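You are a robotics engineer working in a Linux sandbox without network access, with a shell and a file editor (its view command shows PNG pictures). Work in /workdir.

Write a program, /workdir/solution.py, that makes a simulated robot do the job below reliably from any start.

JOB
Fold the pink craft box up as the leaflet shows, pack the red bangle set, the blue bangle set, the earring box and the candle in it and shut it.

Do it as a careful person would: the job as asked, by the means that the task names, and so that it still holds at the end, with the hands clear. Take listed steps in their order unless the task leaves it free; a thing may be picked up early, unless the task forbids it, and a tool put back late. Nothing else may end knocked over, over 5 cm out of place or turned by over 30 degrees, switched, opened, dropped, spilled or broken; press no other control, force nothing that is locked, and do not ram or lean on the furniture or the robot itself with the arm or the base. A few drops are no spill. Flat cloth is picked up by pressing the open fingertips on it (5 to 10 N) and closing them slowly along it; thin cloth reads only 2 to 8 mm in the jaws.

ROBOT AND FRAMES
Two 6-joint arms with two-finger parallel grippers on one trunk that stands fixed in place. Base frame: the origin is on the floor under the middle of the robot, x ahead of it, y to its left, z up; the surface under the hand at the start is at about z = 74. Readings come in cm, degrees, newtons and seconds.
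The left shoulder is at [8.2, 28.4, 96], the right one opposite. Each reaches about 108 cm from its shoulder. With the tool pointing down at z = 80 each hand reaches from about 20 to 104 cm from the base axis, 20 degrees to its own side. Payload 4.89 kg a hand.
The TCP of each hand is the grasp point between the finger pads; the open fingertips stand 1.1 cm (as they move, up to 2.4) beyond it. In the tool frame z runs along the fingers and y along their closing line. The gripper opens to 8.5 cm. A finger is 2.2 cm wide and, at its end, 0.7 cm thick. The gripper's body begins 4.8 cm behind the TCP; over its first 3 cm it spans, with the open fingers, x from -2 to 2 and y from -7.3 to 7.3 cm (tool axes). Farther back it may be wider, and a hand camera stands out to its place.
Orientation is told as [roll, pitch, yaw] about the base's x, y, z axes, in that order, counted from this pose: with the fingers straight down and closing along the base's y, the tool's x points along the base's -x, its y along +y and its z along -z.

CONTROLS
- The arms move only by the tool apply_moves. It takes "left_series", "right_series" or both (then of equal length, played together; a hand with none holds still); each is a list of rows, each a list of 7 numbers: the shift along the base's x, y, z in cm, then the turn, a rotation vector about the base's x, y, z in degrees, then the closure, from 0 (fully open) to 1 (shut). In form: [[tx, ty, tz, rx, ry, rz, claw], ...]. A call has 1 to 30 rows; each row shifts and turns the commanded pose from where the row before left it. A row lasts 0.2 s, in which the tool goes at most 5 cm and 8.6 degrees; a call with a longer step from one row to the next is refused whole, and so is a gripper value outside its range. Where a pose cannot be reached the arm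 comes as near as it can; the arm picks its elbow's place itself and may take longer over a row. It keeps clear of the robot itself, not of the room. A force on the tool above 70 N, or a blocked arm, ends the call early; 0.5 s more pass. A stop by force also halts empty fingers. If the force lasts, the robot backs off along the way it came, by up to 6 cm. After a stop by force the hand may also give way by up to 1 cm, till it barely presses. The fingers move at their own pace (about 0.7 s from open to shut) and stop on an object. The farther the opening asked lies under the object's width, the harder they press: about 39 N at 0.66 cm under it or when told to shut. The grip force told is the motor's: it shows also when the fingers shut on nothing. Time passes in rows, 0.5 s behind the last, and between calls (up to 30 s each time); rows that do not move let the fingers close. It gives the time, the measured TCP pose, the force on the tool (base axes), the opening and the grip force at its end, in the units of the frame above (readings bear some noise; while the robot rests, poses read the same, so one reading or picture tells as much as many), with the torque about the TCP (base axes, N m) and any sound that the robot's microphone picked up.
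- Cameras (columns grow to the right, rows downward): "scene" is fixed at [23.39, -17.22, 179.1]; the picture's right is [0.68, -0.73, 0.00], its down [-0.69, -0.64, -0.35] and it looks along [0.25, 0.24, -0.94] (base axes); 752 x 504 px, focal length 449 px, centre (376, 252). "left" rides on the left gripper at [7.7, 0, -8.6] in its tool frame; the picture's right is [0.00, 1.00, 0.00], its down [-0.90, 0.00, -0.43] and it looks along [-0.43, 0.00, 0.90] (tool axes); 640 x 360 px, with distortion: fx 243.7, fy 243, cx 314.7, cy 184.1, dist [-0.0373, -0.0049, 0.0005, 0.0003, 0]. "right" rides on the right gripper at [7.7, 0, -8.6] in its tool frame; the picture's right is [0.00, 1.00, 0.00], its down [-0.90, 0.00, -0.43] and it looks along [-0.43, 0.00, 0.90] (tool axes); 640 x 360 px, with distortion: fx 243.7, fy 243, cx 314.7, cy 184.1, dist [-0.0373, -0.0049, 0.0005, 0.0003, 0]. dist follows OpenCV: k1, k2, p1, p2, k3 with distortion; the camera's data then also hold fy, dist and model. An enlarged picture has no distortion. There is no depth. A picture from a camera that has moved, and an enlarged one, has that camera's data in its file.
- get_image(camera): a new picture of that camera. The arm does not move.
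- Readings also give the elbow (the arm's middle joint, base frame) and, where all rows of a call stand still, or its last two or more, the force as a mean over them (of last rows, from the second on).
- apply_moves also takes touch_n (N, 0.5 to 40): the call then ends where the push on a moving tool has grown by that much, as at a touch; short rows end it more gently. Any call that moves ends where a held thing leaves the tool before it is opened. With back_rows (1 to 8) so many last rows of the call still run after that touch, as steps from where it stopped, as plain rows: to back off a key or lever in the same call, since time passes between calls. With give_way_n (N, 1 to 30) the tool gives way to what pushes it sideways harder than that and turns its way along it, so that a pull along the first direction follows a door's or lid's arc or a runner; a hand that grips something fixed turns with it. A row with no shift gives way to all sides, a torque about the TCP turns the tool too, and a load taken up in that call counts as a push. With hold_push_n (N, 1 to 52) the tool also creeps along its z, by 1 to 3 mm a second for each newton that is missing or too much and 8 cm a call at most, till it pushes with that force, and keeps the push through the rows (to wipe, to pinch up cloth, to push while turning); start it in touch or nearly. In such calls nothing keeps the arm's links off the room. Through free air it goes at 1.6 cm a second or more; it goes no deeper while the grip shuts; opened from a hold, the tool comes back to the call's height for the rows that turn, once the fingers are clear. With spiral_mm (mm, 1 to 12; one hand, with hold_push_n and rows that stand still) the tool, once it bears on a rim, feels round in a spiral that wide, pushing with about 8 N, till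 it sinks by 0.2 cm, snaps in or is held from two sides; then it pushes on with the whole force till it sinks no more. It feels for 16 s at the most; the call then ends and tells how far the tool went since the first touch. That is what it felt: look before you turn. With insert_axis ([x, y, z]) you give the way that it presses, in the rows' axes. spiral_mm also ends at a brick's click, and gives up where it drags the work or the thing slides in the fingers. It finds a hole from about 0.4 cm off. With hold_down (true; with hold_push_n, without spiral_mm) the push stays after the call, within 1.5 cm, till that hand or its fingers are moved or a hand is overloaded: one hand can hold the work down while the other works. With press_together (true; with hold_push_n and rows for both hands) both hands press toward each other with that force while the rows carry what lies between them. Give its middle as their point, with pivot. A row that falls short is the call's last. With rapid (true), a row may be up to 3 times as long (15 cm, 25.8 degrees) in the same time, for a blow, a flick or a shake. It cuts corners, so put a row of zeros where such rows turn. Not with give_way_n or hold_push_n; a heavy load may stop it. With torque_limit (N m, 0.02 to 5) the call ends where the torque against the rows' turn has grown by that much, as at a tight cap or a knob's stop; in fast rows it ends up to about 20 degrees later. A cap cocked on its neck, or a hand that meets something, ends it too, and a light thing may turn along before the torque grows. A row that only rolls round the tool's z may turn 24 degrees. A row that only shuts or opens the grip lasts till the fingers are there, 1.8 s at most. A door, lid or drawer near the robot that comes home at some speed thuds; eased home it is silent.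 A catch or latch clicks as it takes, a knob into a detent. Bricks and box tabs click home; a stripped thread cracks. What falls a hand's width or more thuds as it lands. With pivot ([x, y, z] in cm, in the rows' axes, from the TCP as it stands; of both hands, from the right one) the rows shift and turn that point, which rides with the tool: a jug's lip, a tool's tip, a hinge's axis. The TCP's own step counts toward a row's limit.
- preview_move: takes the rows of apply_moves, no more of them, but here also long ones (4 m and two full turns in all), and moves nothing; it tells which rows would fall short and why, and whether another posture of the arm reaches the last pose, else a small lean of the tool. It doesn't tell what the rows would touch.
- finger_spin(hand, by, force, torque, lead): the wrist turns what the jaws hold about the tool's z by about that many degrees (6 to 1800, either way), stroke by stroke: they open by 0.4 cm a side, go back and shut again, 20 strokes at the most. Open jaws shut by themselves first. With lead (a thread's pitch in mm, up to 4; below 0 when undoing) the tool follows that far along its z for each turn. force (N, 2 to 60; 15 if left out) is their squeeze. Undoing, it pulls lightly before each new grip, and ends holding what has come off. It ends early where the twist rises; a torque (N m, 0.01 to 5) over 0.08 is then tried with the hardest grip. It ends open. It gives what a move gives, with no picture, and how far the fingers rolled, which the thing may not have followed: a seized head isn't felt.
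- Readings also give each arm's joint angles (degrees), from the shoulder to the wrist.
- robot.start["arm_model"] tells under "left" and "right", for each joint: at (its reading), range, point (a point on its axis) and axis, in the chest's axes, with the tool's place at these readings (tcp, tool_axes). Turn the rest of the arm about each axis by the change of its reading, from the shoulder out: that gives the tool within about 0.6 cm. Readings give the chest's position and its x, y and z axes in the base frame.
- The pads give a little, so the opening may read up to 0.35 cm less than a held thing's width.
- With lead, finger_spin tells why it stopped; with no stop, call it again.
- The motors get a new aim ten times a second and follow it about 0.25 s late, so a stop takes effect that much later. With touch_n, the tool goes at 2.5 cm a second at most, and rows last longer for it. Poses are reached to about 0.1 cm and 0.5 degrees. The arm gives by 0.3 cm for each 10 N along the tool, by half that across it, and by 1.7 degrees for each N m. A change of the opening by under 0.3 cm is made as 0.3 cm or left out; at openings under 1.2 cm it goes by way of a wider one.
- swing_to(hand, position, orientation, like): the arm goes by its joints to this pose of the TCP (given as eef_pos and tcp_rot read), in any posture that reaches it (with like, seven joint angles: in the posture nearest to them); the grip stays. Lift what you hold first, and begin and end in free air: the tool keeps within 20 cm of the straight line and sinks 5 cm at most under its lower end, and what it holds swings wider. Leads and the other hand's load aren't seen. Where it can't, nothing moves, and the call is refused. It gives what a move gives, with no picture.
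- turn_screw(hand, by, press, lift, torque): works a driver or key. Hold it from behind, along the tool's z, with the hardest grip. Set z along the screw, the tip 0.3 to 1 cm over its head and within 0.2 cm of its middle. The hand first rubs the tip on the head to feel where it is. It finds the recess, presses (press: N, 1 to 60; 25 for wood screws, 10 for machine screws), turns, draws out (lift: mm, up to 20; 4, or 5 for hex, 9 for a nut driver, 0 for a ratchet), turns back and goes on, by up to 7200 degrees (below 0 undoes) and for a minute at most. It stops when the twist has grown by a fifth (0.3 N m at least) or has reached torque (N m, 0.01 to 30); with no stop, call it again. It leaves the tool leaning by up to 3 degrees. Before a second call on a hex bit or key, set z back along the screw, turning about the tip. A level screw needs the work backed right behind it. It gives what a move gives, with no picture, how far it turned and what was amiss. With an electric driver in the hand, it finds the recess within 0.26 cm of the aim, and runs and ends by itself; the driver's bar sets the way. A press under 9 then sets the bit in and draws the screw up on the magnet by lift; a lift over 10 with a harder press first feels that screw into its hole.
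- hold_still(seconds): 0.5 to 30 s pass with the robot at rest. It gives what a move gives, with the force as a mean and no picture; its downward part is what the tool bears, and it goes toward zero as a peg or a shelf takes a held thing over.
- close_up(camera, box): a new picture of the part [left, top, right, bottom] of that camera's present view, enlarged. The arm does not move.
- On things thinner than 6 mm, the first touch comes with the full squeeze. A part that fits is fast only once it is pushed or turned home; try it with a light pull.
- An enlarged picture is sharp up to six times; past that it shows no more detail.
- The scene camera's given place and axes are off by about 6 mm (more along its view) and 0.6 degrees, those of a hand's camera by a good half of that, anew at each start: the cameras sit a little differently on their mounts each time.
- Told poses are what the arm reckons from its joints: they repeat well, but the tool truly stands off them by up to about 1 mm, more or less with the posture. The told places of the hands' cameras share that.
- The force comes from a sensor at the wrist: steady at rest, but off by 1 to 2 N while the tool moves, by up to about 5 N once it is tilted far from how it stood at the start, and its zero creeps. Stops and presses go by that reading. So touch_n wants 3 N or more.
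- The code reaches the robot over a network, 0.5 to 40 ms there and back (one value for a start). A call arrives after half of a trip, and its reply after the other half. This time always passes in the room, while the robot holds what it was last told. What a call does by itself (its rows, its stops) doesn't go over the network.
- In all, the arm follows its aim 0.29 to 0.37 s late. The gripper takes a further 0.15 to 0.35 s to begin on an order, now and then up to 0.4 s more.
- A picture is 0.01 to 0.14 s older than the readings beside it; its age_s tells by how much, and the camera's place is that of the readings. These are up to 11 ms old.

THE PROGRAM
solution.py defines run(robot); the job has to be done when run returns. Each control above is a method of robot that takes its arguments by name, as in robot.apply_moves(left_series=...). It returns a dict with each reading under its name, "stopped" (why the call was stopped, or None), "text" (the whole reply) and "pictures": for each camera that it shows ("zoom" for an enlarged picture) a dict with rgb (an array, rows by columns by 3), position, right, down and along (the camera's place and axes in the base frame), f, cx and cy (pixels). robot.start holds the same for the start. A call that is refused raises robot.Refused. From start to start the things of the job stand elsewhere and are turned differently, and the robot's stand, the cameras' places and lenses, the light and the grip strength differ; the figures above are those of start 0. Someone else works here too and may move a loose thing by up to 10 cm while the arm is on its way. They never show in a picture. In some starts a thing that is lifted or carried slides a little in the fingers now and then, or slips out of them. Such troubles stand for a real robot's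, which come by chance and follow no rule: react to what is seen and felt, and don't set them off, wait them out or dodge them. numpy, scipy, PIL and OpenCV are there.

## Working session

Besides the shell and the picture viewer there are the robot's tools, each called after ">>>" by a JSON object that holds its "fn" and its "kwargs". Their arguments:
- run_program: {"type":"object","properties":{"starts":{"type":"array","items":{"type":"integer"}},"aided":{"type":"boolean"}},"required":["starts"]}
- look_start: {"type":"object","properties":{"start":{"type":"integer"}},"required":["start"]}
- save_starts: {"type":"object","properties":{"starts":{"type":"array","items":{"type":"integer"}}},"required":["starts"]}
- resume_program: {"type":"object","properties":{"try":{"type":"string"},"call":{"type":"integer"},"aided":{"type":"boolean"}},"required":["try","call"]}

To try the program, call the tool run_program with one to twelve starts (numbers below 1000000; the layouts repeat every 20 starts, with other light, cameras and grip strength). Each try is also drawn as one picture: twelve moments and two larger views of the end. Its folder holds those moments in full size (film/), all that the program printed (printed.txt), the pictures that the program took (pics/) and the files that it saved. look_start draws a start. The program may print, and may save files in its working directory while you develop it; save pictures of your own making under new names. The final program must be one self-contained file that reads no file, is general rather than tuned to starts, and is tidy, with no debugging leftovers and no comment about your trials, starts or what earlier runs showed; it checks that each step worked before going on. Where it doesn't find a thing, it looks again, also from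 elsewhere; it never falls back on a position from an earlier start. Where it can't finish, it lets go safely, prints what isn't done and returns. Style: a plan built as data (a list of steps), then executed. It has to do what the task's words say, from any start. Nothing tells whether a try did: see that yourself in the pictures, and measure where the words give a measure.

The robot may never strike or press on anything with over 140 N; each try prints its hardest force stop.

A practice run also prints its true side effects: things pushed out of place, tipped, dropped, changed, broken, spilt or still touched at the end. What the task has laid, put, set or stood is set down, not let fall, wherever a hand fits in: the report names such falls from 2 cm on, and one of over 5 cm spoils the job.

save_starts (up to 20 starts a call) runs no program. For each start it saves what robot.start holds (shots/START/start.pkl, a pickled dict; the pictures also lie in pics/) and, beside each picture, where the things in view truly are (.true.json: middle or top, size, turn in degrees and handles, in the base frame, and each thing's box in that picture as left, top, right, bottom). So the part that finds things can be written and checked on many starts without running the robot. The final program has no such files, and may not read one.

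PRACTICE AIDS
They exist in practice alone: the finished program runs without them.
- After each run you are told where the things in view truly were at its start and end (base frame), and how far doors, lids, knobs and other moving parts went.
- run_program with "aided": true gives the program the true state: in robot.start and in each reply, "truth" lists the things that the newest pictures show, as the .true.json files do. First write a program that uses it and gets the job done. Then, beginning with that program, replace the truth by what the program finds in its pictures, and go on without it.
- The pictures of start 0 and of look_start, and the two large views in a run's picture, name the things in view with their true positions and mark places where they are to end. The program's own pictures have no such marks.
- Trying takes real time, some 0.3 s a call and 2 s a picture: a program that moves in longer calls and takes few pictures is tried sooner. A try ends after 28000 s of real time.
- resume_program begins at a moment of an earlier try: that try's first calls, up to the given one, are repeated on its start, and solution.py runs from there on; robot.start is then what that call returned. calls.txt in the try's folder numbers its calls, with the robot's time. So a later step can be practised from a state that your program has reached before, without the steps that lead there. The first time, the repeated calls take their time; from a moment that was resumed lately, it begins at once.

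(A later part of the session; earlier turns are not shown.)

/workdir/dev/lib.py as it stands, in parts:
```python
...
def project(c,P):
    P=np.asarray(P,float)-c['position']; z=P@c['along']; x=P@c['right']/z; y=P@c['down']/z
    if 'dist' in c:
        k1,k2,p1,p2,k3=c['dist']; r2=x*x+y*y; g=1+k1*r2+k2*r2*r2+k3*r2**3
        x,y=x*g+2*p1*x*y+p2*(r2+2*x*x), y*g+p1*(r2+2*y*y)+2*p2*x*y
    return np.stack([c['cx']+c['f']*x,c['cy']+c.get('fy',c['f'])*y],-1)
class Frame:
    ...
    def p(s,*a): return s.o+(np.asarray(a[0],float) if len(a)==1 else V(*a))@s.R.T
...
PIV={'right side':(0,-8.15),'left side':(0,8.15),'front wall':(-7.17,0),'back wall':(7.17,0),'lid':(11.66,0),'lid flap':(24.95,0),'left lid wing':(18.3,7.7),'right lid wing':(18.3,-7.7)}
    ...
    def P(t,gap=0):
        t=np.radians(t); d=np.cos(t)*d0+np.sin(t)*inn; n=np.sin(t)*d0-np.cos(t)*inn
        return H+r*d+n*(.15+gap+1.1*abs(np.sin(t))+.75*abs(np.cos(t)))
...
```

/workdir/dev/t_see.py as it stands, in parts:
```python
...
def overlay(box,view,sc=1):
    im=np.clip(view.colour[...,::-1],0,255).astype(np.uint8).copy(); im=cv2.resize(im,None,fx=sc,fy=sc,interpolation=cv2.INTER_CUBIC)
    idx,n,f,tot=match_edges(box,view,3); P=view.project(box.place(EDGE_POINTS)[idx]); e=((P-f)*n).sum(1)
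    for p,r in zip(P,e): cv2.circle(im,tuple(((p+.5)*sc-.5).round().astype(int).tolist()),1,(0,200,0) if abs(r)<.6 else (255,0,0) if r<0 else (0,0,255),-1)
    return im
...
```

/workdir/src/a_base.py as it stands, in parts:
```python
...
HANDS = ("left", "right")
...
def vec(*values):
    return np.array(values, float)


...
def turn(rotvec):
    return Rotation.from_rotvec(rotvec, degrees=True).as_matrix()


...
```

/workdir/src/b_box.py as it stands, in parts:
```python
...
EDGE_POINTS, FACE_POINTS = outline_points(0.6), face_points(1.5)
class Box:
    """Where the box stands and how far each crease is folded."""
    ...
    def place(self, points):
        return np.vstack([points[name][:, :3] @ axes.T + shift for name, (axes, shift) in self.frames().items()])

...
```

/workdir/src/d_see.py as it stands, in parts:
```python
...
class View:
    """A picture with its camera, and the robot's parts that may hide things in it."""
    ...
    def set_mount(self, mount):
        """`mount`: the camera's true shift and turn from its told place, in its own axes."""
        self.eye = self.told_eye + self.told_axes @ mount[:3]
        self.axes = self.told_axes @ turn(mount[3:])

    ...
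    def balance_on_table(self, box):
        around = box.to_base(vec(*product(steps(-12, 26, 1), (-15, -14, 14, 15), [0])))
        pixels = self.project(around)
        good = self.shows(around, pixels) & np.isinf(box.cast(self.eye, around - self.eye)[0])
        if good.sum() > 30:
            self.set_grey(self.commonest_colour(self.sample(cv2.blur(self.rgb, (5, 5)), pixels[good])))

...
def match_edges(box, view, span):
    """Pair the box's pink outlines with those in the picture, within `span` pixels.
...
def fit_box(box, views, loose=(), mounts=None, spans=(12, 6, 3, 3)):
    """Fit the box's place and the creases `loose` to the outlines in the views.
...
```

>>> {"fn": "run_program", "kwargs": {"starts": [3,7,17,4,14,10], "aided": true}}

```text
start 3: the program ran to its end; ended at 36 s after 31 calls; force stops 0; side effects: none; picture: runs/029_start3/film.png
truly, at the start (base frame, cm): pink craft box middle [38.8, 6.6, 74.1], turned -105.0 degrees; bangle set middle [34.2, 27.6, 74.9], turned -141.0 degrees; pink craft box inside top [39.0, 6.5, 74.3], turned -105.0 degrees; bangle set middle [44.4, -16.6, 74.9], turned -22.0 degrees; earring box middle [60.4, 20.3, 74.9], turned 67.0 degrees; candle middle [32.7, -16.4, 74.9], turned -57.0 degrees; pink craft box left back ear middle [50.5, 14.2, 74.1], turned to 0.0 degrees (shut 90.0, open 0.0); pink craft box left lid wing middle [59.2, 10.8, 74.1], turned to 0.0 degrees (shut 90.0, open 0.0); pink craft box left side middle [41.5, 16.6, 74.1], turned to 0.0 degrees (shut 90.0, open 0.0); pink craft box right lid wing middle [54.3, -7.3, 74.1], turned to 0.0 degrees (shut 90.0, open 0.0); pearl coil middle [55.6, -33.4, 74.5], turned 170.0 degrees; pink craft box lid flap middle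 [64.7, -0.4, 74.1], turned to 0.0 degrees (shut 90.0, open 0.0); pink craft box right back ear middle [45.2, -5.9, 74.1], turned to 0.0 degrees (shut 90.0, open 0.0); pearl coil middle [49.0, -33.4, 74.5], turned 40.0 degrees; pink craft box lid middle [56.5, 1.8, 74.1], turned to -0.0 degrees (shut 90.0, open 0.0); pink craft box left front ear middle [32.2, 19.1, 74.1], turned to -0.0 degrees (shut 90.0, open 0.0)
truly, at the end (base frame, cm): pink craft box middle [38.8, 6.6, 74.1], turned -105.0 degrees; bangle set middle [34.2, 27.6, 74.9], turned -141.0 degrees; pink craft box inside top [39.0, 6.5, 74.3], turned -105.0 degrees; bangle set middle [44.4, -16.6, 74.9], turned -22.0 degrees; earring box middle [60.4, 20.3, 74.9], turned 67.0 degrees; candle middle [32.7, -16.4, 74.9], turned -57.0 degrees; pearl coil middle [42.4, -33.4, 74.5], turned 110.0 degrees; pearl coil middle [35.8, -33.4, 74.5], turned -50.0 degrees; pearl coil middle [49.0, -33.4, 74.5], turned 40.0 degrees; pearl coil middle [42.4, -40.0, 74.5], turned 5.0 degrees; pearl coil middle [35.8, -40.0, 74.5], turned 80.0 degrees; pearl coil middle [49.0, -40.0, 74.5], turned -150.0 degrees; pearl coil middle [55.6, -33.4, 74.5], turned 170.0 degrees; pearl coil middle [55.6, -40.0, 74.5], turned -80.0 degrees; pink craft box left side middle [41.5, 16.6, 74.1], turned to 0.0 degrees (shut 90.0, open 0.0); pink craft box left front ear middle [32.2, 19.1, 74.1], turned to -0.0 degrees (shut 90.0, open 0.0)
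truly, parts that move: pink craft box left back ear turns from 90 (shut) to 0 (open) degrees: 0 at the start, 0 to 0 on the way, 0 at the end; pink craft box left lid wing turns from 90 (shut) to 0 (open) degrees: 0 at the start, 0 to 0 on the way, 0 at the end; pink craft box left side turns from 90 (shut) to 0 (open) degrees: 0 at the start, 0 to 0 on the way, 0 at the end; pink craft box right lid wing turns from 90 (shut) to 0 (open) degrees: 0 at the start, 0 to 0 on the way, 0 at the end; pink craft box lid flap turns from 90 (shut) to 0 (open) degrees: 0 at the start, 0 to 0 on the way, 0 at the end; pink craft box right back ear turns from 90 (shut) to 0 (open) degrees: 0 at the start, 0 to 0 on the way, 0 at the end; pink craft box lid turns from 90 (shut) to 0 (open) degrees: -0 at the start, -0 to -0 on the way, -0 at the end; pink craft box left front ear turns from 90 (shut) to 0 (open) degrees: -0 at the start, -0 to -0 on the way, -0 at the end
box 38.79286162745359 6.579028899625571 -15.147557372742483
PREVIEW left pry 90 [24.94 10.33 76.08 -4.34  1.18 74.85  6.  ] [20.03  1.67] every row is in reach
PREVIEW left roll 90 [ 32.1    8.39  81.09 -24.13   6.53  74.85   3.8 ] [20.48  8.05] every row is in reach
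PREVIEW left pry -90 [  24.94   10.33   76.08   -4.34    1.18 -105.15    6.  ] [35.97  1.67] every row is in reach
PREVIEW left roll -90 [  32.1     8.39   81.09  -24.13    6.53 -105.15    3.8 ] [35.52  8.05] every row is in reach
PREVIEW left stop 0 [ 30.31   8.88  76.61 -19.31   5.23 -15.15   8.52] [50.26  1.37] every row is in reach
PREVIEW left stop 180 [  30.31    8.88   76.61  -19.31    5.23 -195.15    8.52] [5.74 5.91] left hand would fall short: row 1, 2 (row 1: joint 6 at its end (1 is at the shoulder); short by 3.3 cm and 20.0 degrees; another posture of the arm reaches the last pose)
PREVIEW right pry 90 [24.94 10.33 76.08 -4.34  1.18 74.85  6.  ] [38.63  1.67] every row is in reach
PREVIEW right roll 90 [ 32.1    8.39  81.09 -24.13   6.53  74.85   3.8 ] [38.4   8.05] every row is in reach
PREVIEW right pry -90 [  24.94   10.33   76.08   -4.34    1.18 -105.15    6.  ] [3.6  1.67] every row is in reach
PREVIEW right roll -90 [  32.1     8.39   81.09  -24.13    6.53 -105.15    3.8 ] [3.79 8.05] every row is in reach
PREVIEW right stop 0 [ 30.31   8.88  76.61 -19.31   5.23 -15.15   8.52] [33.63  1.37] every row is in reach
PREVIEW right stop 180 [ 30.31   8.88  76.61 -19.31   5.23 164.85   8.52] [22.37  5.91] every row is in reach
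left 11.1 [45.85 13.4  94.99  6.61 24.11 74.88  8.52]
left 14.9 [ 37.81   6.89  85.12   0.05   0.19 -15.4    8.52]
left 18.5 [  43.05    3.34   87.06   -0.1     0.03 -104.9     8.52]
right 25.2 [  41.35   -2.83   94.98   -6.52  -24.24 -105.28    8.52]
right 29.0 [ 37.83   6.73  85.03   0.07  -0.12 -14.9    8.52]
right 32.6 [44.23  7.24 87.08 -0.05 -0.19 74.8   8.52]
real 54.35875606536865

start 7: the program ran to its end; ended at 36 s after 31 calls; force stops 0; side effects: none; picture: runs/029_start7/film.png
truly, at the start (base frame, cm): pink craft box middle [38.2, 10.7, 74.1], turned -92.0 degrees; bangle set middle [30.6, 28.5, 74.9], turned -72.0 degrees; pink craft box inside top [38.4, 10.7, 74.3], turned -92.0 degrees; bangle set middle [50.8, -7.8, 74.9], turned -13.0 degrees; earring box middle [39.4, 33.0, 74.9], turned -44.0 degrees; candle middle [54.6, -17.4, 74.9], turned 8.0 degrees; pink craft box right lid wing middle [56.5, 0.6, 74.1], turned to 0.0 degrees (shut 90.0, open 0.0); pink craft box right back ear middle [47.2, 0.0, 74.1], turned to 0.0 degrees (shut 90.0, open 0.0); pink craft box lid middle [56.5, 10.0, 74.1], turned to 0.0 degrees (shut 90.0, open 0.0); craft box leaflet middle [79.9, 10.0, 87.3], turned -90.0 degrees; pink craft box lid flap middle [65.0, 9.7, 74.1], turned to 0.0 degrees (shut 90.0, open 0.0); pink craft box back wall middle [47.6, 10.3, 74.1], turned to -0.0 degrees (shut 90.0, open 0.0); pink craft box right side middle [37.9, 0.3, 74.1], turned to 0.0 degrees (shut 90.0, open 0.0); pearl coil middle [50.6, -28.4, 74.5], turned 170.0 degrees; pink craft box left lid wing middle [57.1, 19.4, 74.1], turned to 0.0 degrees (shut 90.0, open 0.0); pink craft box left back ear middle [47.9, 20.7, 74.1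], turned to 0.0 degrees (shut 90.0, open 0.0)
truly, at the end (base frame, cm): pink craft box middle [38.2, 10.7, 74.1], turned -92.0 degrees; bangle set middle [30.6, 28.5, 74.9], turned -72.0 degrees; pink craft box inside top [38.4, 10.7, 74.3], turned -92.0 degrees; bangle set middle [50.8, -7.8, 74.9], turned -13.0 degrees; candle middle [54.6, -17.4, 74.9], turned 8.0 degrees; pearl coil middle [44.0, -35.0, 74.5], turned -150.0 degrees; pearl coil middle [44.0, -28.4, 74.5], turned 40.0 degrees; pearl coil middle [37.4, -35.0, 74.5], turned 5.0 degrees; pearl coil middle [37.4, -28.4, 74.5], turned 110.0 degrees; pearl coil middle [50.6, -35.0, 74.5], turned -80.0 degrees; pearl coil middle [50.6, -28.4, 74.5], turned 170.0 degrees; pearl coil middle [30.8, -35.0, 74.5], turned 80.0 degrees; pearl coil middle [30.8, -28.4, 74.5], turned -50.0 degrees; pink craft box left side middle [38.6, 21.1, 74.1], turned to 0.0 degrees (shut 90.0, open 0.0); pink craft box left back ear middle [47.9, 20.7, 74.1], turned to 0.0 degrees (shut 90.0, open 0.0); gluing board middle [41.8, -48.0, 75.5], turned -90.0 degrees
truly, parts that move: pink craft box right lid wing turns from 90 (shut) to 0 (open) degrees: 0 at the start, 0 to 0 on the way, 0 at the end; pink craft box right back ear turns from 90 (shut) to 0 (open) degrees: 0 at the start, 0 to 0 on the way, 0 at the end; pink craft box lid turns from 90 (shut) to 0 (open) degrees: 0 at the start, 0 to 0 on the way, 0 at the end; pink craft box lid flap turns from 90 (shut) to 0 (open) degrees: 0 at the start, 0 to 0 on the way, 0 at the end; pink craft box back wall turns from 90 (shut) to 0 (open) degrees: -0 at the start, -0 to -0 on the way, -0 at the end; pink craft box right side turns from 90 (shut) to 0 (open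) degrees: 0 at the start, 0 to 0 on the way, 0 at the end; pink craft box left lid wing turns from 90 (shut) to 0 (open) degrees: 0 at the start, 0 to 0 on the way, 0 at the end; pink craft box left back ear turns from 90 (shut) to 0 (open) degrees: 0 at the start, 0 to 0 on the way, 0 at the end
es; no clear posture reaches the last pose from here; it does with the tool turned by [-10.0, 11.0, -1.0] degrees about the base axes)
PREVIEW left roll 90 [ 31.46  10.94  81.09 -24.98   0.87  88.01   3.8 ] [16.04  7.32] every row is in reach
PREVIEW left pry -90 [ 24.05  11.2   76.08  -4.5    0.16 -91.99   6.  ] [40.5   0.67] left hand would fall short: row 2 (row 2: the arm would meet the robot's body; short by 0.6 cm and 0.0 degrees; no clear posture reaches the last pose from here; it does with the tool turned by [1.0, 15.0, 0.0] degrees about the base axes)
PREVIEW left roll -90 [ 31.46  10.94  81.09 -24.98   0.87 -91.99   3.8 ] [39.96  7.32] every row is in reach
PREVIEW left stop 0 [ 29.61  11.    76.61 -19.99   0.7   -1.99   8.52] [45.74  0.64] every row is in reach
PREVIEW left stop 180 [  29.61   11.     76.61  -19.99    0.7  -181.99    8.52] [10.26  5.25] left hand would fall short: row 1, 2 (row 1: joint 6 at its end (1 is at the shoulder); short by 4.3 cm and 29.0 degrees; another posture of the arm reaches the last pose)
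PREVIEW right pry 90 [24.05 11.2  76.08 -4.5   0.16 88.01  6.  ] [38.51  0.67] right hand would fall short: row 2 (row 2: the arm would meet the robot's body; short by 0.7 cm and 0.0 degrees; no clear posture reaches the last pose from here; it does with the tool turned by [-10.0, 11.0, -1.0] degrees about the base axes)
PREVIEW right roll 90 [ 31.46  10.94  81.09 -24.98   0.87  88.01   3.8 ] [38.41  7.32] every row is in reach
PREVIEW right pry -90 [ 24.05  11.2   76.08  -4.5    0.16 -91.99   6.  ] [7.63 0.67] right hand would fall short: row 2 (row 2: the arm would meet the robot's body; short by 0.7 cm and 0.0 degrees; no clear posture reaches the last pose from here; it does with the tool turned by [1.0, 15.0, 0.0] degrees about the base axes)
PREVIEW right roll -90 [ 31.46  10.94  81.09 -24.98   0.87 -91.99   3.8 ] [8.12 7.32] every row is in reach
PREVIEW right stop 0 [ 29.61  11.    76.61 -19.99   0.7   -1.99   8.52] [37.85  0.64] every row is in reach
PREVIEW right stop 180 [ 29.61  11.    76.61 -19.99   0.7  178.01   8.52] [18.15  5.25] every row is in reach
left 12.0 [43.72 18.87 94.86  1.09 25.18 87.96  8.52]
left 15.8 [37.32 10.71 85.07  0.01  0.3  -1.9   8.52]
left 19.5 [ 43.34   8.49  87.02   0.01   0.3  -92.     8.52]
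right 25.5 [ 43.14   2.04  94.92  -0.63 -25.19 -91.86   8.52]
right 29.2 [37.43 10.71 85.   -0.31 -0.19 -2.3   8.52]
right 33.0 [43.37 12.57 87.14  0.1  -0.1  88.1   8.52]
real 53.874903440475464

start 17: the program ran to its end; ended at 35 s after 31 calls; force stops 0; side effects: none; picture: runs/029_start17/film.png
truly, at the start (base frame, cm): pink craft box middle [37.4, -8.1, 74.1], turned -110.0 degrees; bangle set middle [31.6, 13.9, 74.9], turned -52.0 degrees; pink craft box inside top [37.6, -8.2, 74.3], turned -110.0 degrees; bangle set middle [36.2, -28.9, 74.9], turned 6.0 degrees; earring box middle [50.7, 11.0, 74.9], turned -63.0 degrees; candle middle [50.7, -39.5, 74.9], turned -81.0 degrees; pearl coil middle [50.6, -48.4, 74.5], turned 170.0 degrees; pearl coil middle [44.0, -48.4, 74.5], turned 40.0 degrees; pink craft box right lid wing middle [51.7, -23.3, 74.1], turned to 0.0 degrees (shut 90.0, open 0.0); pearl coil middle [50.6, -55.0, 74.5], turned -80.0 degrees; pearl coil middle [37.4, -48.4, 74.5], turned 110.0 degrees; pearl coil middle [44.0, -55.0, 74.5], turned -150.0 degrees; pink craft box right back ear middle [42.7, -21.1, 74.1], turned to 0.0 degrees (shut 90.0, open 0.0); pink craft box left back ear middle [49.8, -1.5, 74.1], turned to 0.0 degrees (shut 90.0, open 0.0); pearl coil middle [37.4, -55.0, 74.5], turned 5.0 degrees; pink craft box lid flap middle [62.6, -17.2, 74.1], turned to 0.0 degrees (shut 90.0, open 0.0)
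truly, at the end (base frame, cm): pink craft box middle [37.4, -8.1, 74.1], turned -110.0 degrees; bangle set middle [31.6, 13.9, 74.9], turned -52.0 degrees; pink craft box inside top [37.6, -8.2, 74.3], turned -110.0 degrees; bangle set middle [36.2, -28.9, 74.9], turned 6.0 degrees; earring box middle [50.7, 11.0, 74.9], turned -63.0 degrees; candle middle [50.7, -39.5, 74.9], turned -81.0 degrees; pink craft box right back ear middle [42.7, -21.1, 74.1], turned to 0.0 degrees (shut 90.0, open 0.0); pink craft box right lid wing middle [51.7, -23.3, 74.1], turned to 0.0 degrees (shut 90.0, open 0.0); pearl coil middle [44.0, -48.4, 74.5], turned 40.0 degrees; pearl coil middle [37.4, -48.4, 74.5], turned 110.0 degrees; pearl coil middle [50.6, -48.4, 74.5], turned 170.0 degrees; pink craft box right side middle [33.9, -17.9, 74.1], turned to 0.0 degrees (shut 90.0, open 0.0); pearl coil middle [30.8, -48.4, 74.5], turned -50.0 degrees; pearl coil middle [44.0, -55.0, 74.5], turned -150.0 degrees; pink craft box back wall middle [46.3, -11.3, 74.1], turned to -0.0 degrees (shut 90.0, open 0.0); pearl coil middle [37.4, -55.0, 74.5], turned 5.0 degrees
truly, parts that move: pink craft box right lid wing turns from 90 (shut) to 0 (open) degrees: 0 at the start, 0 to 0 on the way, 0 at the end; pink craft box right back ear turns from 90 (shut) to 0 (open) degrees: 0 at the start, 0 to 0 on the way, 0 at the end; pink craft box left back ear turns from 90 (shut) to 0 (open) degrees: 0 at the start, 0 to 0 on the way, 0 at the end; pink craft box lid flap turns from 90 (shut) to 0 (open) degrees: 0 at the start, 0 to 0 on the way, 0 at the end; pink craft box right side turns from 90 (shut) to 0 (open) degrees: 0 at the start, 0 to 0 on the way, 0 at the end; pink craft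 box back wall turns from 90 (shut) to 0 (open) degrees: -0 at the start, -0 to -0 on the way, -0 at the end; pink craft box left side turns from 90 (shut) to 0 (open) degrees: 0 at the start, 0 to 0 on the way, 0 at the end; pink craft box left lid wing turns from 90 (shut) to 0 (open) degrees: 0 at the start, 0 to 0 on the way, 0 at the end
e; it does with the tool turned by [-14.0, 5.0, -1.0] degrees about the base axes)
PREVIEW left roll 90 [ 30.77  -5.81  81.09 -23.52   8.47  70.2    3.8 ] [17.29  7.11] every row is in reach
PREVIEW left pry -90 [  23.8    -3.3    76.08   -4.23    1.52 -109.8     6.  ] [39.33  0.71] left hand would fall short: row 2 (row 2: the arm would meet the robot's body; short by 0.9 cm and 0.0 degrees; no clear posture reaches the last pose from here; it does with the tool turned by [5.0, 14.0, 0.0] degrees about the base axes)
PREVIEW left roll -90 [  30.77   -5.81   81.09  -23.52    8.47 -109.8     3.8 ] [38.71  7.11] every row is in reach
PREVIEW left stop 0 [ 29.03  -5.18  76.61 -18.82   6.77 -19.8    8.52] [47.    0.68] every row is in reach
PREVIEW left stop 180 [  29.03   -5.18   76.61  -18.82    6.77 -199.8     8.52] [9.   5.17] left hand would fall short: row 1, 2 (row 1: joint 6 at its end (1 is at the shoulder); short by 6.9 cm and 27.0 degrees; another posture of the arm reaches the last pose)
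PREVIEW right pry 90 [23.8  -3.3  76.08 -4.23  1.52 70.2   6.  ] [51.07  0.71] right hand would fall short: row 2 (row 2: the arm would meet the robot's body; short by 0.9 cm and 0.0 degrees; no clear posture reaches the last pose from here; it does with the tool turned by [-14.0, 5.0, -1.0] degrees about the base axes)
PREVIEW right roll 90 [ 30.77  -5.81  81.09 -23.52   8.47  70.2    3.8 ] [50.88  7.11] every row is in reach
PREVIEW right pry -90 [  23.8    -3.3    76.08   -4.23    1.52 -109.8     6.  ] [4.93 0.71] right hand would fall short: row 2 (row 2: the arm would meet the robot's body; short by 0.9 cm and 0.0 degrees; no clear posture reaches the last pose from here; it does with the tool turned by [5.0, 14.0, 0.0] degrees about the base axes)
PREVIEW right roll -90 [  30.77   -5.81   81.09  -23.52    8.47 -109.8     3.8 ] [5.12 7.11] every row is in reach
PREVIEW right stop 0 [ 29.03  -5.18  76.61 -18.82   6.77 -19.8    8.52] [34.93  0.68] every row is in reach
PREVIEW right stop 180 [ 29.03  -5.18  76.61 -18.82   6.77 160.2    8.52] [21.07  5.17] every row is in reach
left 10.3 [44.8  -1.83 94.99  8.23 23.5  70.07  8.52]
left 14.0 [ 36.4   -7.84  85.15   0.18  -0.38 -19.7    8.52]
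left 17.7 [  41.36  -11.7    87.12    0.19   -0.07 -109.6     8.52]
right 25.3 [  39.12  -17.76   94.88   -8.21  -23.72 -109.73    8.52]
right 29.0 [ 36.41  -7.93  84.96  -0.01  -0.32 -19.8    8.52]
right 32.7 [42.57 -7.92 87.04  0.19 -0.07 69.9   8.52]
real 48.84043741226196

start 4: the program ran to its end; ended at 34 s after 31 calls; force stops 0; side effects: none; picture: runs/029_start4/film.png
truly, at the start (base frame, cm): pink craft box middle [50.6, -0.8, 74.1], turned -45.0 degrees; bangle set middle [42.3, 19.9, 74.9], turned 179.0 degrees; pink craft box inside top [50.7, -0.7, 74.3], turned -45.0 degrees; bangle set middle [72.3, -14.0, 74.9], turned -83.0 degrees; earring box middle [49.4, 27.4, 74.9], turned -57.0 degrees; candle middle [64.6, -27.2, 74.9], turned -176.0 degrees; pink craft box left lid wing middle [56.9, 19.0, 74.1], turned to 0.0 degrees (shut 90.0, open 0.0); pink craft box left back ear middle [49.7, 13.1, 74.1], turned to 0.0 degrees (shut 90.0, open 0.0); pink craft box lid middle [63.4, 12.2, 74.1], turned to -0.0 degrees (shut 90.0, open 0.0); pink craft box lid flap middle [69.4, 18.2, 74.1], turned to 0.0 degrees (shut 90.0, open 0.0); pink craft box back wall middle [57.2, 5.9, 74.1], turned to -0.0 degrees (shut 90.0, open 0.0); pink craft box left side middle [43.2, 6.5, 74.1], turned to 0.0 degrees (shut 90.0, open 0.0); pink craft box right front ear middle [51.2, -15.0, 74.1], turned to -0.0 degrees (shut 90.0, open 0.0); craft box leaflet middle [84.2, 28.7, 87.3], turned -45.0 degrees; pink craft box right lid wing middle [70.3, 5.8, 74.1], turned to 0.0 degrees (shut 90.0, open 0.0); pink craft box inner wall middle [40.4, -11.2, 74.1], turned to -0.0 degrees (shut 90.0, open 0.0)
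truly, at the end (base frame, cm): pink craft box middle [50.6, -0.8, 74.1], turned -45.0 degrees; bangle set middle [42.3, 19.9, 74.9], turned 179.0 degrees; pink craft box inside top [50.7, -0.7, 74.3], turned -45.0 degrees; bangle set middle [72.3, -14.0, 74.9], turned -83.0 degrees; earring box middle [49.4, 27.4, 74.9], turned -57.0 degrees; candle middle [64.6, -27.2, 74.9], turned -176.0 degrees; pink craft box right front ear middle [51.2, -15.0, 74.1], turned to -0.0 degrees (shut 90.0, open 0.0); pink craft box left lid wing middle [56.9, 19.0, 74.1], turned to 0.0 degrees (shut 90.0, open 0.0); pink craft box left back ear middle [49.7, 13.1, 74.1], turned to 0.0 degrees (shut 90.0, open 0.0); pink craft box inner wall middle [40.4, -11.2, 74.1], turned to -0.0 degrees (shut 90.0, open 0.0); pink craft box wall top middle [42.1, -9.4, 74.1], turned to -0.0 degrees (shut 90.0, open 0.0); pink craft box front wall middle [44.0, -7.6, 74.1], turned to -0.0 degrees (shut 90.0, open 0.0); pink craft box left side middle [43.2, 6.5, 74.1], turned to 0.0 degrees (shut 90.0, open 0.0); pink craft box right side middle [58.0, -8.2, 74.1], turned to 0.0 degrees (shut 90.0, open 0.0); pink craft box lid middle [63.4, 12.2, 74.1], turned to -0.0 degrees (shut 90.0, open 0.0); pink craft box back wall middle [57.2, 5.9, 74.1], turned to -0.0 degrees (shut 90.0, open 0.0)
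truly, parts that move: pink craft box left lid wing turns from 90 (shut) to 0 (open) degrees: 0 at the start, 0 to 0 on the way, 0 at the end; pink craft box left back ear turns from 90 (shut) to 0 (open) degrees: 0 at the start, 0 to 0 on the way, 0 at the end; pink craft box lid turns from 90 (shut) to 0 (open) degrees: -0 at the start, -0 to -0 on the way, -0 at the end; pink craft box lid flap turns from 90 (shut) to 0 (open) degrees: 0 at the start, 0 to 0 on the way, 0 at the end; pink craft box back wall turns from 90 (shut) to 0 (open) degrees: -0 at the start, -0 to -0 on the way, -0 at the end; pink craft box left side turns from 90 (shut) to 0 (open) degrees: 0 at the start, 0 to 0 on the way, 0 at the end; pink craft box right front ear turns from 90 (shut) to 0 (open) degrees: -0 at the start, -0 to -0 on the way, -0 at the end; pink craft box right lid wing turns from 90 (shut) to 0 (open) degrees: 0 at the start, 0 to 0 on the way, 0 at the end
box 50.46708076387051 -1.2843735072450015 45.60230471349062
PREVIEW left pry 90 [  40.42  -11.54   76.08   -3.15   -3.22 -224.4     6.  ] [-1.18 18.16] left hand would fall short: row 1, 2 (row 1: joint 6 at its end (1 is at the shoulder); short by 1.8 cm and 6.0 degrees; another posture of the arm reaches the last pose)
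PREVIEW left roll 90 [  45.61   -6.24   81.09  -17.49  -17.86 -224.4     3.8 ] [-0.79 22.54] left hand would fall short: row 1, 2 (row 1: joint 6 at its end (1 is at the shoulder); short by 1.8 cm and 6.0 degrees; no clear posture reaches the last pose from here; it does with the tool turned by [11.0, -10.0, 0.0] degrees about the base axes)
PREVIEW left pry -90 [ 40.42 -11.54  76.08  -3.15  -3.22 -44.4    6.  ] [29.84 15.53] every row is in reach
PREVIEW left roll -90 [ 45.61  -6.24  81.09 -17.49 -17.86 -44.4    3.8 ] [29.27 19.74] every row is in reach
PREVIEW left stop 0 [ 44.32  -7.57  76.61 -13.99 -14.29  45.6    8.52] [26.87 17.42] every row is in reach
PREVIEW left stop 180 [  44.32   -7.57   76.61  -13.99  -14.29 -134.4     8.52] [29.13 20.37] every row is in reach
PREVIEW right pry 90 [ 40.42 -11.54  76.08  -3.15  -3.22 135.6    6.  ] [20.69 18.16] every row is in reach
PREVIEW right roll 90 [ 45.61  -6.24  81.09 -17.49 -17.86 135.6    3.8 ] [21.16 22.54] every row is in reach
PREVIEW right pry -90 [ 40.42 -11.54  76.08  -3.15  -3.22 -44.4    6.  ] [35.31 15.53] every row is in reach
PREVIEW right roll -90 [ 45.61  -6.24  81.09 -17.49 -17.86 -44.4    3.8 ] [34.84 19.74] every row is in reach
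PREVIEW right stop 0 [ 44.32  -7.57  76.61 -13.99 -14.29  45.6    8.52] [50.94 17.42] every row is in reach
PREVIEW right stop 180 [  44.32   -7.57   76.61  -13.99  -14.29 -134.4     8.52] [ 5.06 20.37] every row is in reach
left 11.5 [ 47.86   8.12  94.88 -17.96  17.53 135.7    8.52]
left 15.2 [49.84 -2.03 85.01  0.07 -0.07 45.5   8.52]
left 18.7 [ 55.36   0.85  87.05   0.28   0.15 -44.1    8.52]
right 24.1 [ 59.97  -3.63  94.94  17.83 -17.52 -44.5    8.52]
right 27.8 [49.85 -1.91 85.02 -0.07 -0.07 45.4   8.52]
right 31.4 [ 52.58   3.65  87.13   0.07   0.21 135.9    8.52]
real 49.054442405700684

start 14: the program ran to its end; ended at 36 s after 31 calls; force stops 0; side effects: none; picture: runs/029_start14/film.png
truly, at the start (base frame, cm): pink craft box middle [44.6, 8.8, 74.1], turned -129.0 degrees; bangle set middle [31.4, 25.5, 74.9], turned -123.0 degrees; pink craft box inside top [44.7, 8.7, 74.3], turned -129.0 degrees; bangle set middle [53.5, -24.3, 74.9], turned -10.0 degrees; earring box middle [52.2, 26.5, 74.9], turned -78.0 degrees; candle middle [34.9, -19.0, 74.9], turned 169.0 degrees; pink craft box lid flap middle [65.4, -8.0, 74.1], turned to 0.0 degrees (shut 90.0, open 0.0); pink craft box right lid wing middle [53.1, -10.2, 74.1], turned to 0.0 degrees (shut 90.0, open 0.0); pink craft box left side middle [51.1, 16.9, 74.1], turned to 0.0 degrees (shut 90.0, open 0.0); pink craft box lid middle [58.8, -2.7, 74.1], turned to 0.0 degrees (shut 90.0, open 0.0); pink craft box left front ear middle [43.6, 23.0, 74.1], turned to -0.0 degrees (shut 90.0, open 0.0); pearl coil middle [55.6, -33.4, 74.5], turned 170.0 degrees; pink craft box left back ear middle [58.4, 11.0, 74.1], turned to 0.0 degrees (shut 90.0, open 0.0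); pink craft box right back ear middle [45.3, -5.2, 74.1], turned to 0.0 degrees (shut 90.0, open 0.0); pink craft box left lid wing middle [64.9, 4.4, 74.1], turned to 0.0 degrees (shut 90.0, open 0.0); pearl coil middle [49.0, -33.4, 74.5], turned 40.0 degrees
truly, at the end (base frame, cm): pink craft box middle [44.6, 8.8, 74.1], turned -129.0 degrees; bangle set middle [31.4, 25.5, 74.9], turned -123.0 degrees; pink craft box inside top [44.7, 8.7, 74.3], turned -129.0 degrees; bangle set middle [53.5, -24.3, 74.9], turned -10.0 degrees; earring box middle [52.2, 26.5, 74.9], turned -78.0 degrees; candle middle [34.9, -19.0, 74.9], turned 169.0 degrees; pearl coil middle [42.4, -33.4, 74.5], turned 110.0 degrees; pearl coil middle [35.8, -33.4, 74.5], turned -50.0 degrees; pearl coil middle [49.0, -33.4, 74.5], turned 40.0 degrees; pearl coil middle [42.4, -40.0, 74.5], turned 5.0 degrees; pearl coil middle [35.8, -40.0, 74.5], turned 80.0 degrees; pearl coil middle [49.0, -40.0, 74.5], turned -150.0 degrees; pink craft box left front ear middle [43.6, 23.0, 74.1], turned to -0.0 degrees (shut 90.0, open 0.0); pearl coil middle [55.6, -33.4, 74.5], turned 170.0 degrees; pearl coil middle [55.6, -40.0, 74.5], turned -80.0 degrees; pink craft box inner wall middle [33.2, 17.9, 74.1], turned to 0.0 degrees (shut 90.0, open 0.0)
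truly, parts that move: pink craft box lid flap turns from 90 (shut) to 0 (open) degrees: 0 at the start, 0 to 0 on the way, 0 at the end; pink craft box right lid wing turns from 90 (shut) to 0 (open) degrees: 0 at the start, 0 to 0 on the way, 0 at the end; pink craft box left side turns from 90 (shut) to 0 (open) degrees: 0 at the start, 0 to 0 on the way, 0 at the end; pink craft box lid turns from 90 (shut) to 0 (open) degrees: 0 at the start, 0 to 0 on the way, 0 at the end; pink craft box left front ear turns from 90 (shut) to 0 (open) degrees: -0 at the start, -0 to -0 on the way, -0 at the end; pink craft box left back ear turns from 90 (shut) to 0 (open) degrees: 0 at the start, 0 to 0 on the way, 0 at the end; pink craft box right back ear turns from 90 (shut) to 0 (open) degrees: 0 at the start, 0 to 0 on the way, 0 at the end; pink craft box left lid wing turns from 90 (shut) to 0 (open) degrees: 0 at the start, 0 to 0 on the way, 0 at the end
box 44.91238704110868 8.676694793849988 -39.272181769869405
PREVIEW left pry 90 [33.8  17.76 76.08 -3.48  2.85 50.73  6.  ] [34.85  9.94] every row is in reach
PREVIEW left roll 90 [ 39.54  13.07  81.09 -19.35  15.83  50.73   3.8 ] [34.46 14.77] every row is in reach
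PREVIEW left pry -90 [  33.8    17.76   76.08   -3.48    2.85 -129.27    6.  ] [21.15 11.24] every row is in reach
PREVIEW left roll -90 [  39.54   13.07   81.09  -19.35   15.83 -129.27    3.8 ] [21.54 16.14] every row is in reach
PREVIEW left stop 0 [ 38.11  14.24  76.61 -15.48  12.66 -39.27   8.52] [51.35 10.5 ] every row is in reach
PREVIEW left stop 180 [ 38.11  14.24  76.61 -15.48  12.66 140.73   8.52] [ 4.65 13.92] every row is in reach
PREVIEW right pry 90 [33.8  17.76 76.08 -3.48  2.85 50.73  6.  ] [27.49  9.94] every row is in reach
PREVIEW right roll 90 [ 39.54  13.07  81.09 -19.35  15.83  50.73   3.8 ] [26.89 14.77] every row is in reach
PREVIEW right pry -90 [ 33.8   17.76  76.08  -3.48   2.85 230.73   6.  ] [-0.57 11.24] right hand would fall short: row 1, 2 (row 1: joint 6 at its end (1 is at the shoulder); short by 2.7 cm and 7.0 degrees; another posture of the arm reaches the last pose)
PREVIEW right roll -90 [ 39.54  13.07  81.09 -19.35  15.83 230.73   3.8 ] [-0.14 16.14] right hand would fall short: row 1, 2 (row 1: joint 6 at its end (1 is at the shoulder); short by 2.7 cm and 8.0 degrees; another posture of the arm reaches the last pose)
PREVIEW right stop 0 [ 38.11  14.24  76.61 -15.48  12.66 -39.27   8.52] [26.23 10.5 ] every row is in reach
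PREVIEW right stop 180 [ 38.11  14.24  76.61 -15.48  12.66 140.73   8.52] [27.3  13.92] every row is in reach
left 10.7 [54.13 12.02 94.95 15.68 19.09 50.6   8.52]
left 14.5 [ 44.07   9.32  85.1    0.23  -0.19 -39.3    8.52]
left 18.0 [  47.53    3.85   86.97    0.08   -0.06 -129.      8.52]
right 25.2 [  43.47   -0.97   94.88  -15.54  -19.33 -129.43    8.52]
right 29.0 [ 44.12   9.29  84.99   0.15  -0.13 -39.2    8.52]
right 32.6 [50.02  6.95 87.07  0.03 -0.28 50.7   8.52]
real 54.17398142814636

start 10: the program ran to its end; ended at 35 s after 31 calls; force stops 0; side effects: none; picture: runs/029_start10/film.png
truly, at the start (base frame, cm): pink craft box middle [37.0, -4.0, 74.1], turned -69.0 degrees; bangle set middle [32.7, 15.5, 74.9], turned -164.0 degrees; pink craft box inside top [37.2, -4.0, 74.3], turned -69.0 degrees; bangle set middle [44.1, -25.5, 74.9], turned 6.0 degrees; earring box middle [42.8, 20.0, 74.9], turned -140.0 degrees; candle middle [30.9, -28.9, 74.9], turned -1.0 degrees; pearl coil middle [50.6, -43.4, 74.5], turned 170.0 degrees; pearl coil middle [44.0, -43.4, 74.5], turned 40.0 degrees; pearl coil middle [50.6, -50.0, 74.5], turned -80.0 degrees; pearl coil middle [44.0, -50.0, 74.5], turned -150.0 degrees; pearl coil middle [37.4, -43.4, 74.5], turned 110.0 degrees; pink craft box left lid wing middle [51.0, 11.4, 74.1], turned to 0.0 degrees (shut 90.0, open 0.0); pink craft box lid flap middle [62.0, 5.6, 74.1], turned to 0.0 degrees (shut 90.0, open 0.0); pink craft box lid middle [54.1, 2.6, 74.1], turned to 0.0 degrees (shut 90.0, open 0.0); pink craft box left back ear middle [42.0, 9.0, 74.1], turned to 0.0 degrees (shut 90.0, open 0.0); pearl coil middle [37.4, -50.0, 74.5], turned 5.0 degrees
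truly, at the end (base frame, cm): pink craft box middle [37.0, -4.0, 74.1], turned -69.0 degrees; bangle set middle [32.7, 15.5, 74.9], turned -164.0 degrees; pink craft box inside top [37.2, -4.0, 74.3], turned -69.0 degrees; bangle set middle [44.1, -25.5, 74.9], turned 6.0 degrees; earring box middle [42.8, 20.0, 74.9], turned -140.0 degrees; candle middle [30.9, -28.9, 74.9], turned -1.0 degrees; pearl coil middle [44.0, -43.4, 74.5], turned 40.0 degrees; pearl coil middle [37.4, -43.4, 74.5], turned 110.0 degrees; pearl coil middle [50.6, -43.4, 74.5], turned 170.0 degrees; pearl coil middle [30.8, -43.4, 74.5], turned -50.0 degrees; pearl coil middle [44.0, -50.0, 74.5], turned -150.0 degrees; pearl coil middle [37.4, -50.0, 74.5], turned 5.0 degrees; pearl coil middle [50.6, -50.0, 74.5], turned -80.0 degrees; pink craft box right front ear middle [31.7, -17.2, 74.1], turned to -0.0 degrees (shut 90.0, open 0.0); pink craft box right side middle [40.8, -13.8, 74.1], turned to 0.0 degrees (shut 90.0, open 0.0); pearl coil middle [30.8, -50.0, 74.5], turned 80.0 degrees
truly, parts that move: pink craft box left lid wing turns from 90 (shut) to 0 (open) degrees: 0 at the start, 0 to 0 on the way, 0 at the end; pink craft box lid flap turns from 90 (shut) to 0 (open) degrees: 0 at the start, 0 to 0 on the way, 0 at the end; pink craft box lid turns from 90 (shut) to 0 (open) degrees: 0 at the start, 0 to 0 on the way, 0 at the end; pink craft box left back ear turns from 90 (shut) to 0 (open) degrees: 0 at the start, 0 to 0 on the way, 0 at the end; pink craft box right back ear turns from 90 (shut) to 0 (open) degrees: 0 at the start, 0 to 0 on the way, 0 at the end; pink craft box right side turns from 90 (shut) to 0 (open) degrees: 0 at the start, 0 to 0 on the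 way, 0 at the end; pink craft box right front ear turns from 90 (shut) to 0 (open) degrees: -0 at the start, -0 to -0 on the way, -0 at the end; pink craft box left side turns from 90 (shut) to 0 (open) degrees: 0 at the start, 0 to 0 on the way, 0 at the end
reaches the last pose from here; it does with the tool turned by [-14.0, 6.0, -1.0] degrees about the base axes)
PREVIEW left roll 90 [ 30.37  -6.92  81.09 -23.3   -9.05 111.23   3.8 ] [1.2  6.84] every row is in reach
PREVIEW left pry -90 [ 23.46  -9.6   76.08  -4.19  -1.63 -68.77   6.  ] [39.58  0.45] left hand would fall short: row 2 (row 2: the arm would meet the robot's body; short by 1.0 cm and 0.0 degrees; no clear posture reaches the last pose from here; it does with the tool turned by [-5.0, 14.0, 0.0] degrees about the base axes)
PREVIEW left roll -90 [ 30.37  -6.92  81.09 -23.3   -9.05 -68.77   3.8 ] [39.21  6.84] every row is in reach
PREVIEW left stop 0 [ 28.64  -7.59  76.61 -18.64  -7.24  21.23   8.52] [31.12  0.5 ] every row is in reach
PREVIEW left stop 180 [  28.64   -7.59   76.61  -18.64   -7.24 -158.77    8.52] [24.88  4.97] every row is in reach
PREVIEW right pry 90 [ 23.46  -9.6   76.08  -4.19  -1.63 111.23   6.  ] [34.71  0.45] right hand would fall short: row 2 (row 2: the arm would meet the robot's body; short by 1.0 cm and 0.0 degrees; no clear posture reaches the last pose from here; it does with the tool turned by [-14.0, 6.0, -1.0] degrees about the base axes)
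PREVIEW right roll 90 [ 30.37  -6.92  81.09 -23.3   -9.05 111.23   3.8 ] [34.32  6.84] every row is in reach
PREVIEW right pry -90 [ 23.46  -9.6   76.08  -4.19  -1.63 -68.77   6.  ] [21.29  0.45] right hand would fall short: row 2 (row 2: the arm would meet the robot's body; short by 1.0 cm and 0.0 degrees; no clear posture reaches the last pose from here; it does with the tool turned by [-5.0, 14.0, 0.0] degrees about the base axes)
PREVIEW right roll -90 [ 30.37  -6.92  81.09 -23.3   -9.05 -68.77   3.8 ] [21.68  6.84] every row is in reach
PREVIEW right stop 0 [ 28.64  -7.59  76.61 -18.64  -7.24  21.23   8.52] [51.48  0.5 ] every row is in reach
PREVIEW right stop 180 [ 28.64  -7.59  76.61 -18.64  -7.24 201.23   8.52] [4.52 4.97] right hand would fall short: row 1, 2 (row 1: joint 6 at its end (1 is at the shoulder); short by 3.1 cm and 16.0 degrees; another posture of the arm reaches the last pose)
left 11.8 [ 38.44   5.36  94.82  -9.14  23.16 111.32   8.52]
left 15.5 [35.84 -4.83 85.11  0.15  0.17 21.3   8.52]
left 19.3 [ 42.2   -4.36  87.06  -0.07   0.19 -68.9    8.52]
right 25.2 [ 44.59 -10.48  95.01   8.94 -23.35 -68.82   8.52]
right 29.0 [35.91 -4.74 84.97  0.11  0.26 21.4   8.52]
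right 32.5 [ 40.85  -0.8   87.01   0.22  -0.02 111.1    8.52]
real 52.91992473602295
```

```bash
cd /workdir; for d in $(ls -d runs/* | tail -6); do echo $d; stat -c %y $d/printed.txt; tail -1 $d/printed.txt; done; cat $(ls -d runs/*start3 | tail -1)/printed.txt
```

```text
runs/029_start10
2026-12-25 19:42:04.505516403 +0000
real 52.91992473602295
runs/029_start14
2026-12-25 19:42:05.769516403 +0000
real 54.17398142814636
runs/029_start17
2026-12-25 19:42:52.209516403 +0000
real 48.84043741226196
runs/029_start3
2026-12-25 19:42:05.937518065 +0000
real 54.35875606536865
runs/029_start4
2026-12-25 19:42:48.569516403 +0000
real 49.054442405700684
runs/029_start7
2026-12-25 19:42:05.465516403 +0000
real 53.874903440475464
box 38.79286162745359 6.579028899625571 -15.147557372742483
PREVIEW left pry 90 [24.94 10.33 76.08 -4.34  1.18 74.85  6.  ] [20.03  1.67] every row is in reach
PREVIEW left roll 90 [ 32.1    8.39  81.09 -24.13   6.53  74.85   3.8 ] [20.48  8.05] every row is in reach
PREVIEW left pry -90 [  24.94   10.33   76.08   -4.34    1.18 -105.15    6.  ] [35.97  1.67] every row is in reach
PREVIEW left roll -90 [  32.1     8.39   81.09  -24.13    6.53 -105.15    3.8 ] [35.52  8.05] every row is in reach
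PREVIEW left stop 0 [ 30.31   8.88  76.61 -19.31   5.23 -15.15   8.52] [50.26  1.37] every row is in reach
PREVIEW left stop 180 [  30.31    8.88   76.61  -19.31    5.23 -195.15    8.52] [5.74 5.91] left hand would fall short: row 1, 2 (row 1: joint 6 at its end (1 is at the shoulder); short by 3.3 cm and 20.0 degrees; another posture of the arm reaches the last pose)
PREVIEW right pry 90 [24.94 10.33 76.08 -4.34  1.18 74.85  6.  ] [38.63  1.67] every row is in reach
PREVIEW right roll 90 [ 32.1    8.39  81.09 -24.13   6.53  74.85   3.8 ] [38.4   8.05] every row is in reach
PREVIEW right pry -90 [  24.94   10.33   76.08   -4.34    1.18 -105.15    6.  ] [3.6  1.67] every row is in reach
PREVIEW right roll -90 [  32.1     8.39   81.09  -24.13    6.53 -105.15    3.8 ] [3.79 8.05] every row is in reach
PREVIEW right stop 0 [ 30.31   8.88  76.61 -19.31   5.23 -15.15   8.52] [33.63  1.37] every row is in reach
PREVIEW right stop 180 [ 30.31   8.88  76.61 -19.31   5.23 164.85   8.52] [22.37  5.91] every row is in reach
left 11.1 [45.85 13.4  94.99  6.61 24.11 74.88  8.52]
left 14.9 [ 37.81   6.89  85.12   0.05   0.19 -15.4    8.52]
left 18.5 [  43.05    3.34   87.06   -0.1     0.03 -104.9     8.52]
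right 25.2 [  41.35   -2.83   94.98   -6.52  -24.24 -105.28    8.52]
right 29.0 [ 37.83   6.73  85.03   0.07  -0.12 -14.9    8.52]
right 32.6 [44.23  7.24 87.08 -0.05 -0.19 74.8   8.52]
real 54.35875606536865
```

```bash
cd /workdir; cat > dev/t_cal.py <<'EOF'
exec(open('dev/t_see.py').read().split("if __name__")[0])
from lib import PIV
def true_pose(truths):
    A=[];P=[]
    for T in truths:
        for t in T or []:
            n=t['name'][15:]
            if n in PIV: A.append(PIV[n]);P.append(t['pivot'][:2])
            if t['name']=='pink craft box': A.append((0,0));P.append(t['centre'][:2])
    A=np.array(A);P=np.array(P);_,k=np.unique(A,axis=0,return_index=True);A=A[k];P=P[k];a=A-A.mean(0);p=P-P.mean(0)
    y=np.degrees(np.arctan2((a[:,0]*p[:,1]-a[:,1]*p[:,0]).sum(),(a*p).sum()));R=turn(y*Z)[:2,:2]
    return vec(*(P.mean(0)-R@A.mean(0)),y,74)
res={}
flat=np.vstack(list(EDGE_POINTS.values())); owner=sum([[n]*len(p) for n,p in EDGE_POINTS.items()],[])
for d in sorted(glob.glob('runs/029*')):
    data=pickle.load(open(d+'/survey.pkl','rb')); tp=true_pose([x[3] for x in data])
    vs=[View(c,p,np.zeros(6),b) for c,p,b,_ in data if c!='scene']
    zs=[v for v in vs if not any(v.dist)]; vs=[v for v in vs if any(v.dist)]
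    box=Box(*(tp+(.4,-.3,.5,0)))
    for v in vs+zs: v.balance_on_table(box)
    m={c:np.zeros(6) for c in HANDS}; t=time.time()
    b,sh,ag=fit_box(box,vs,mounts=m)
    print(d,vec(b.x,b.y,b.heading,b.table)-tp,sh,ag,m,round(time.time()-t,2))
    out=[]
    for v in vs+zs:
        v.set_mount(m[v.camera]); b1,s1,a1=fit_box(b,[v]); out.append(vec(b1.x-b.x,b1.y-b.y,b1.heading-b.heading))
        idx,n,f,tot=match_edges(b,v,4); P=b.place(EDGE_POINTS)[idx]; Q=b.place({k:p[:,:3]+.1*p[:,3:] for k,p in EDGE_POINTS.items()})[idx]
        g=((v.project(Q)-v.project(P))*n).sum(1)/.1; e=((f-v.project(P))*n).sum(1)/g
        for i,x,gg in zip(idx,e,g):
            if gg>0: res.setdefault((owner[i],tuple(flat[i,3:5].round(1)),any(v.dist)),[]).append(x)
    print('   ',np.abs(out).max(0))
    if 'start14' in d: cv2.imwrite('/tmp/m.png',np.vstack([np.hstack([overlay(b,v,1) for v in vs[:3]]),np.hstack([overlay(b,v,1) for v in vs[3:]])])); cv2.imwrite('/tmp/z.png',overlay(b,zs[0],2))
for k in sorted(res):
    if k[2] and (k[0],k[1],False) in res: print(k[0],[float(x) for x in k[1]],len(res[k]),round(np.median(res[k]),3),'zoom',round(np.median(res[k[0],k[1],False]),3))
EOF
PYTHONPATH=dev python dev/t_cal.py
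```

```text
Traceback (most recent call last):
  File "/workdir/dev/t_cal.py", line 1, in <module>
    exec(open('dev/t_see.py').read().split("if __name__")[0])
    ~~~~^^^^^^^^^^^^^^^^^^^^^^^^^^^^^^^^^^^^^^^^^^^^^^^^^^^^^
  File "<string>", line 2, in <module>
  File "<string>", line 9, in <module>
ModuleNotFoundError: No module named 'cv2'
```

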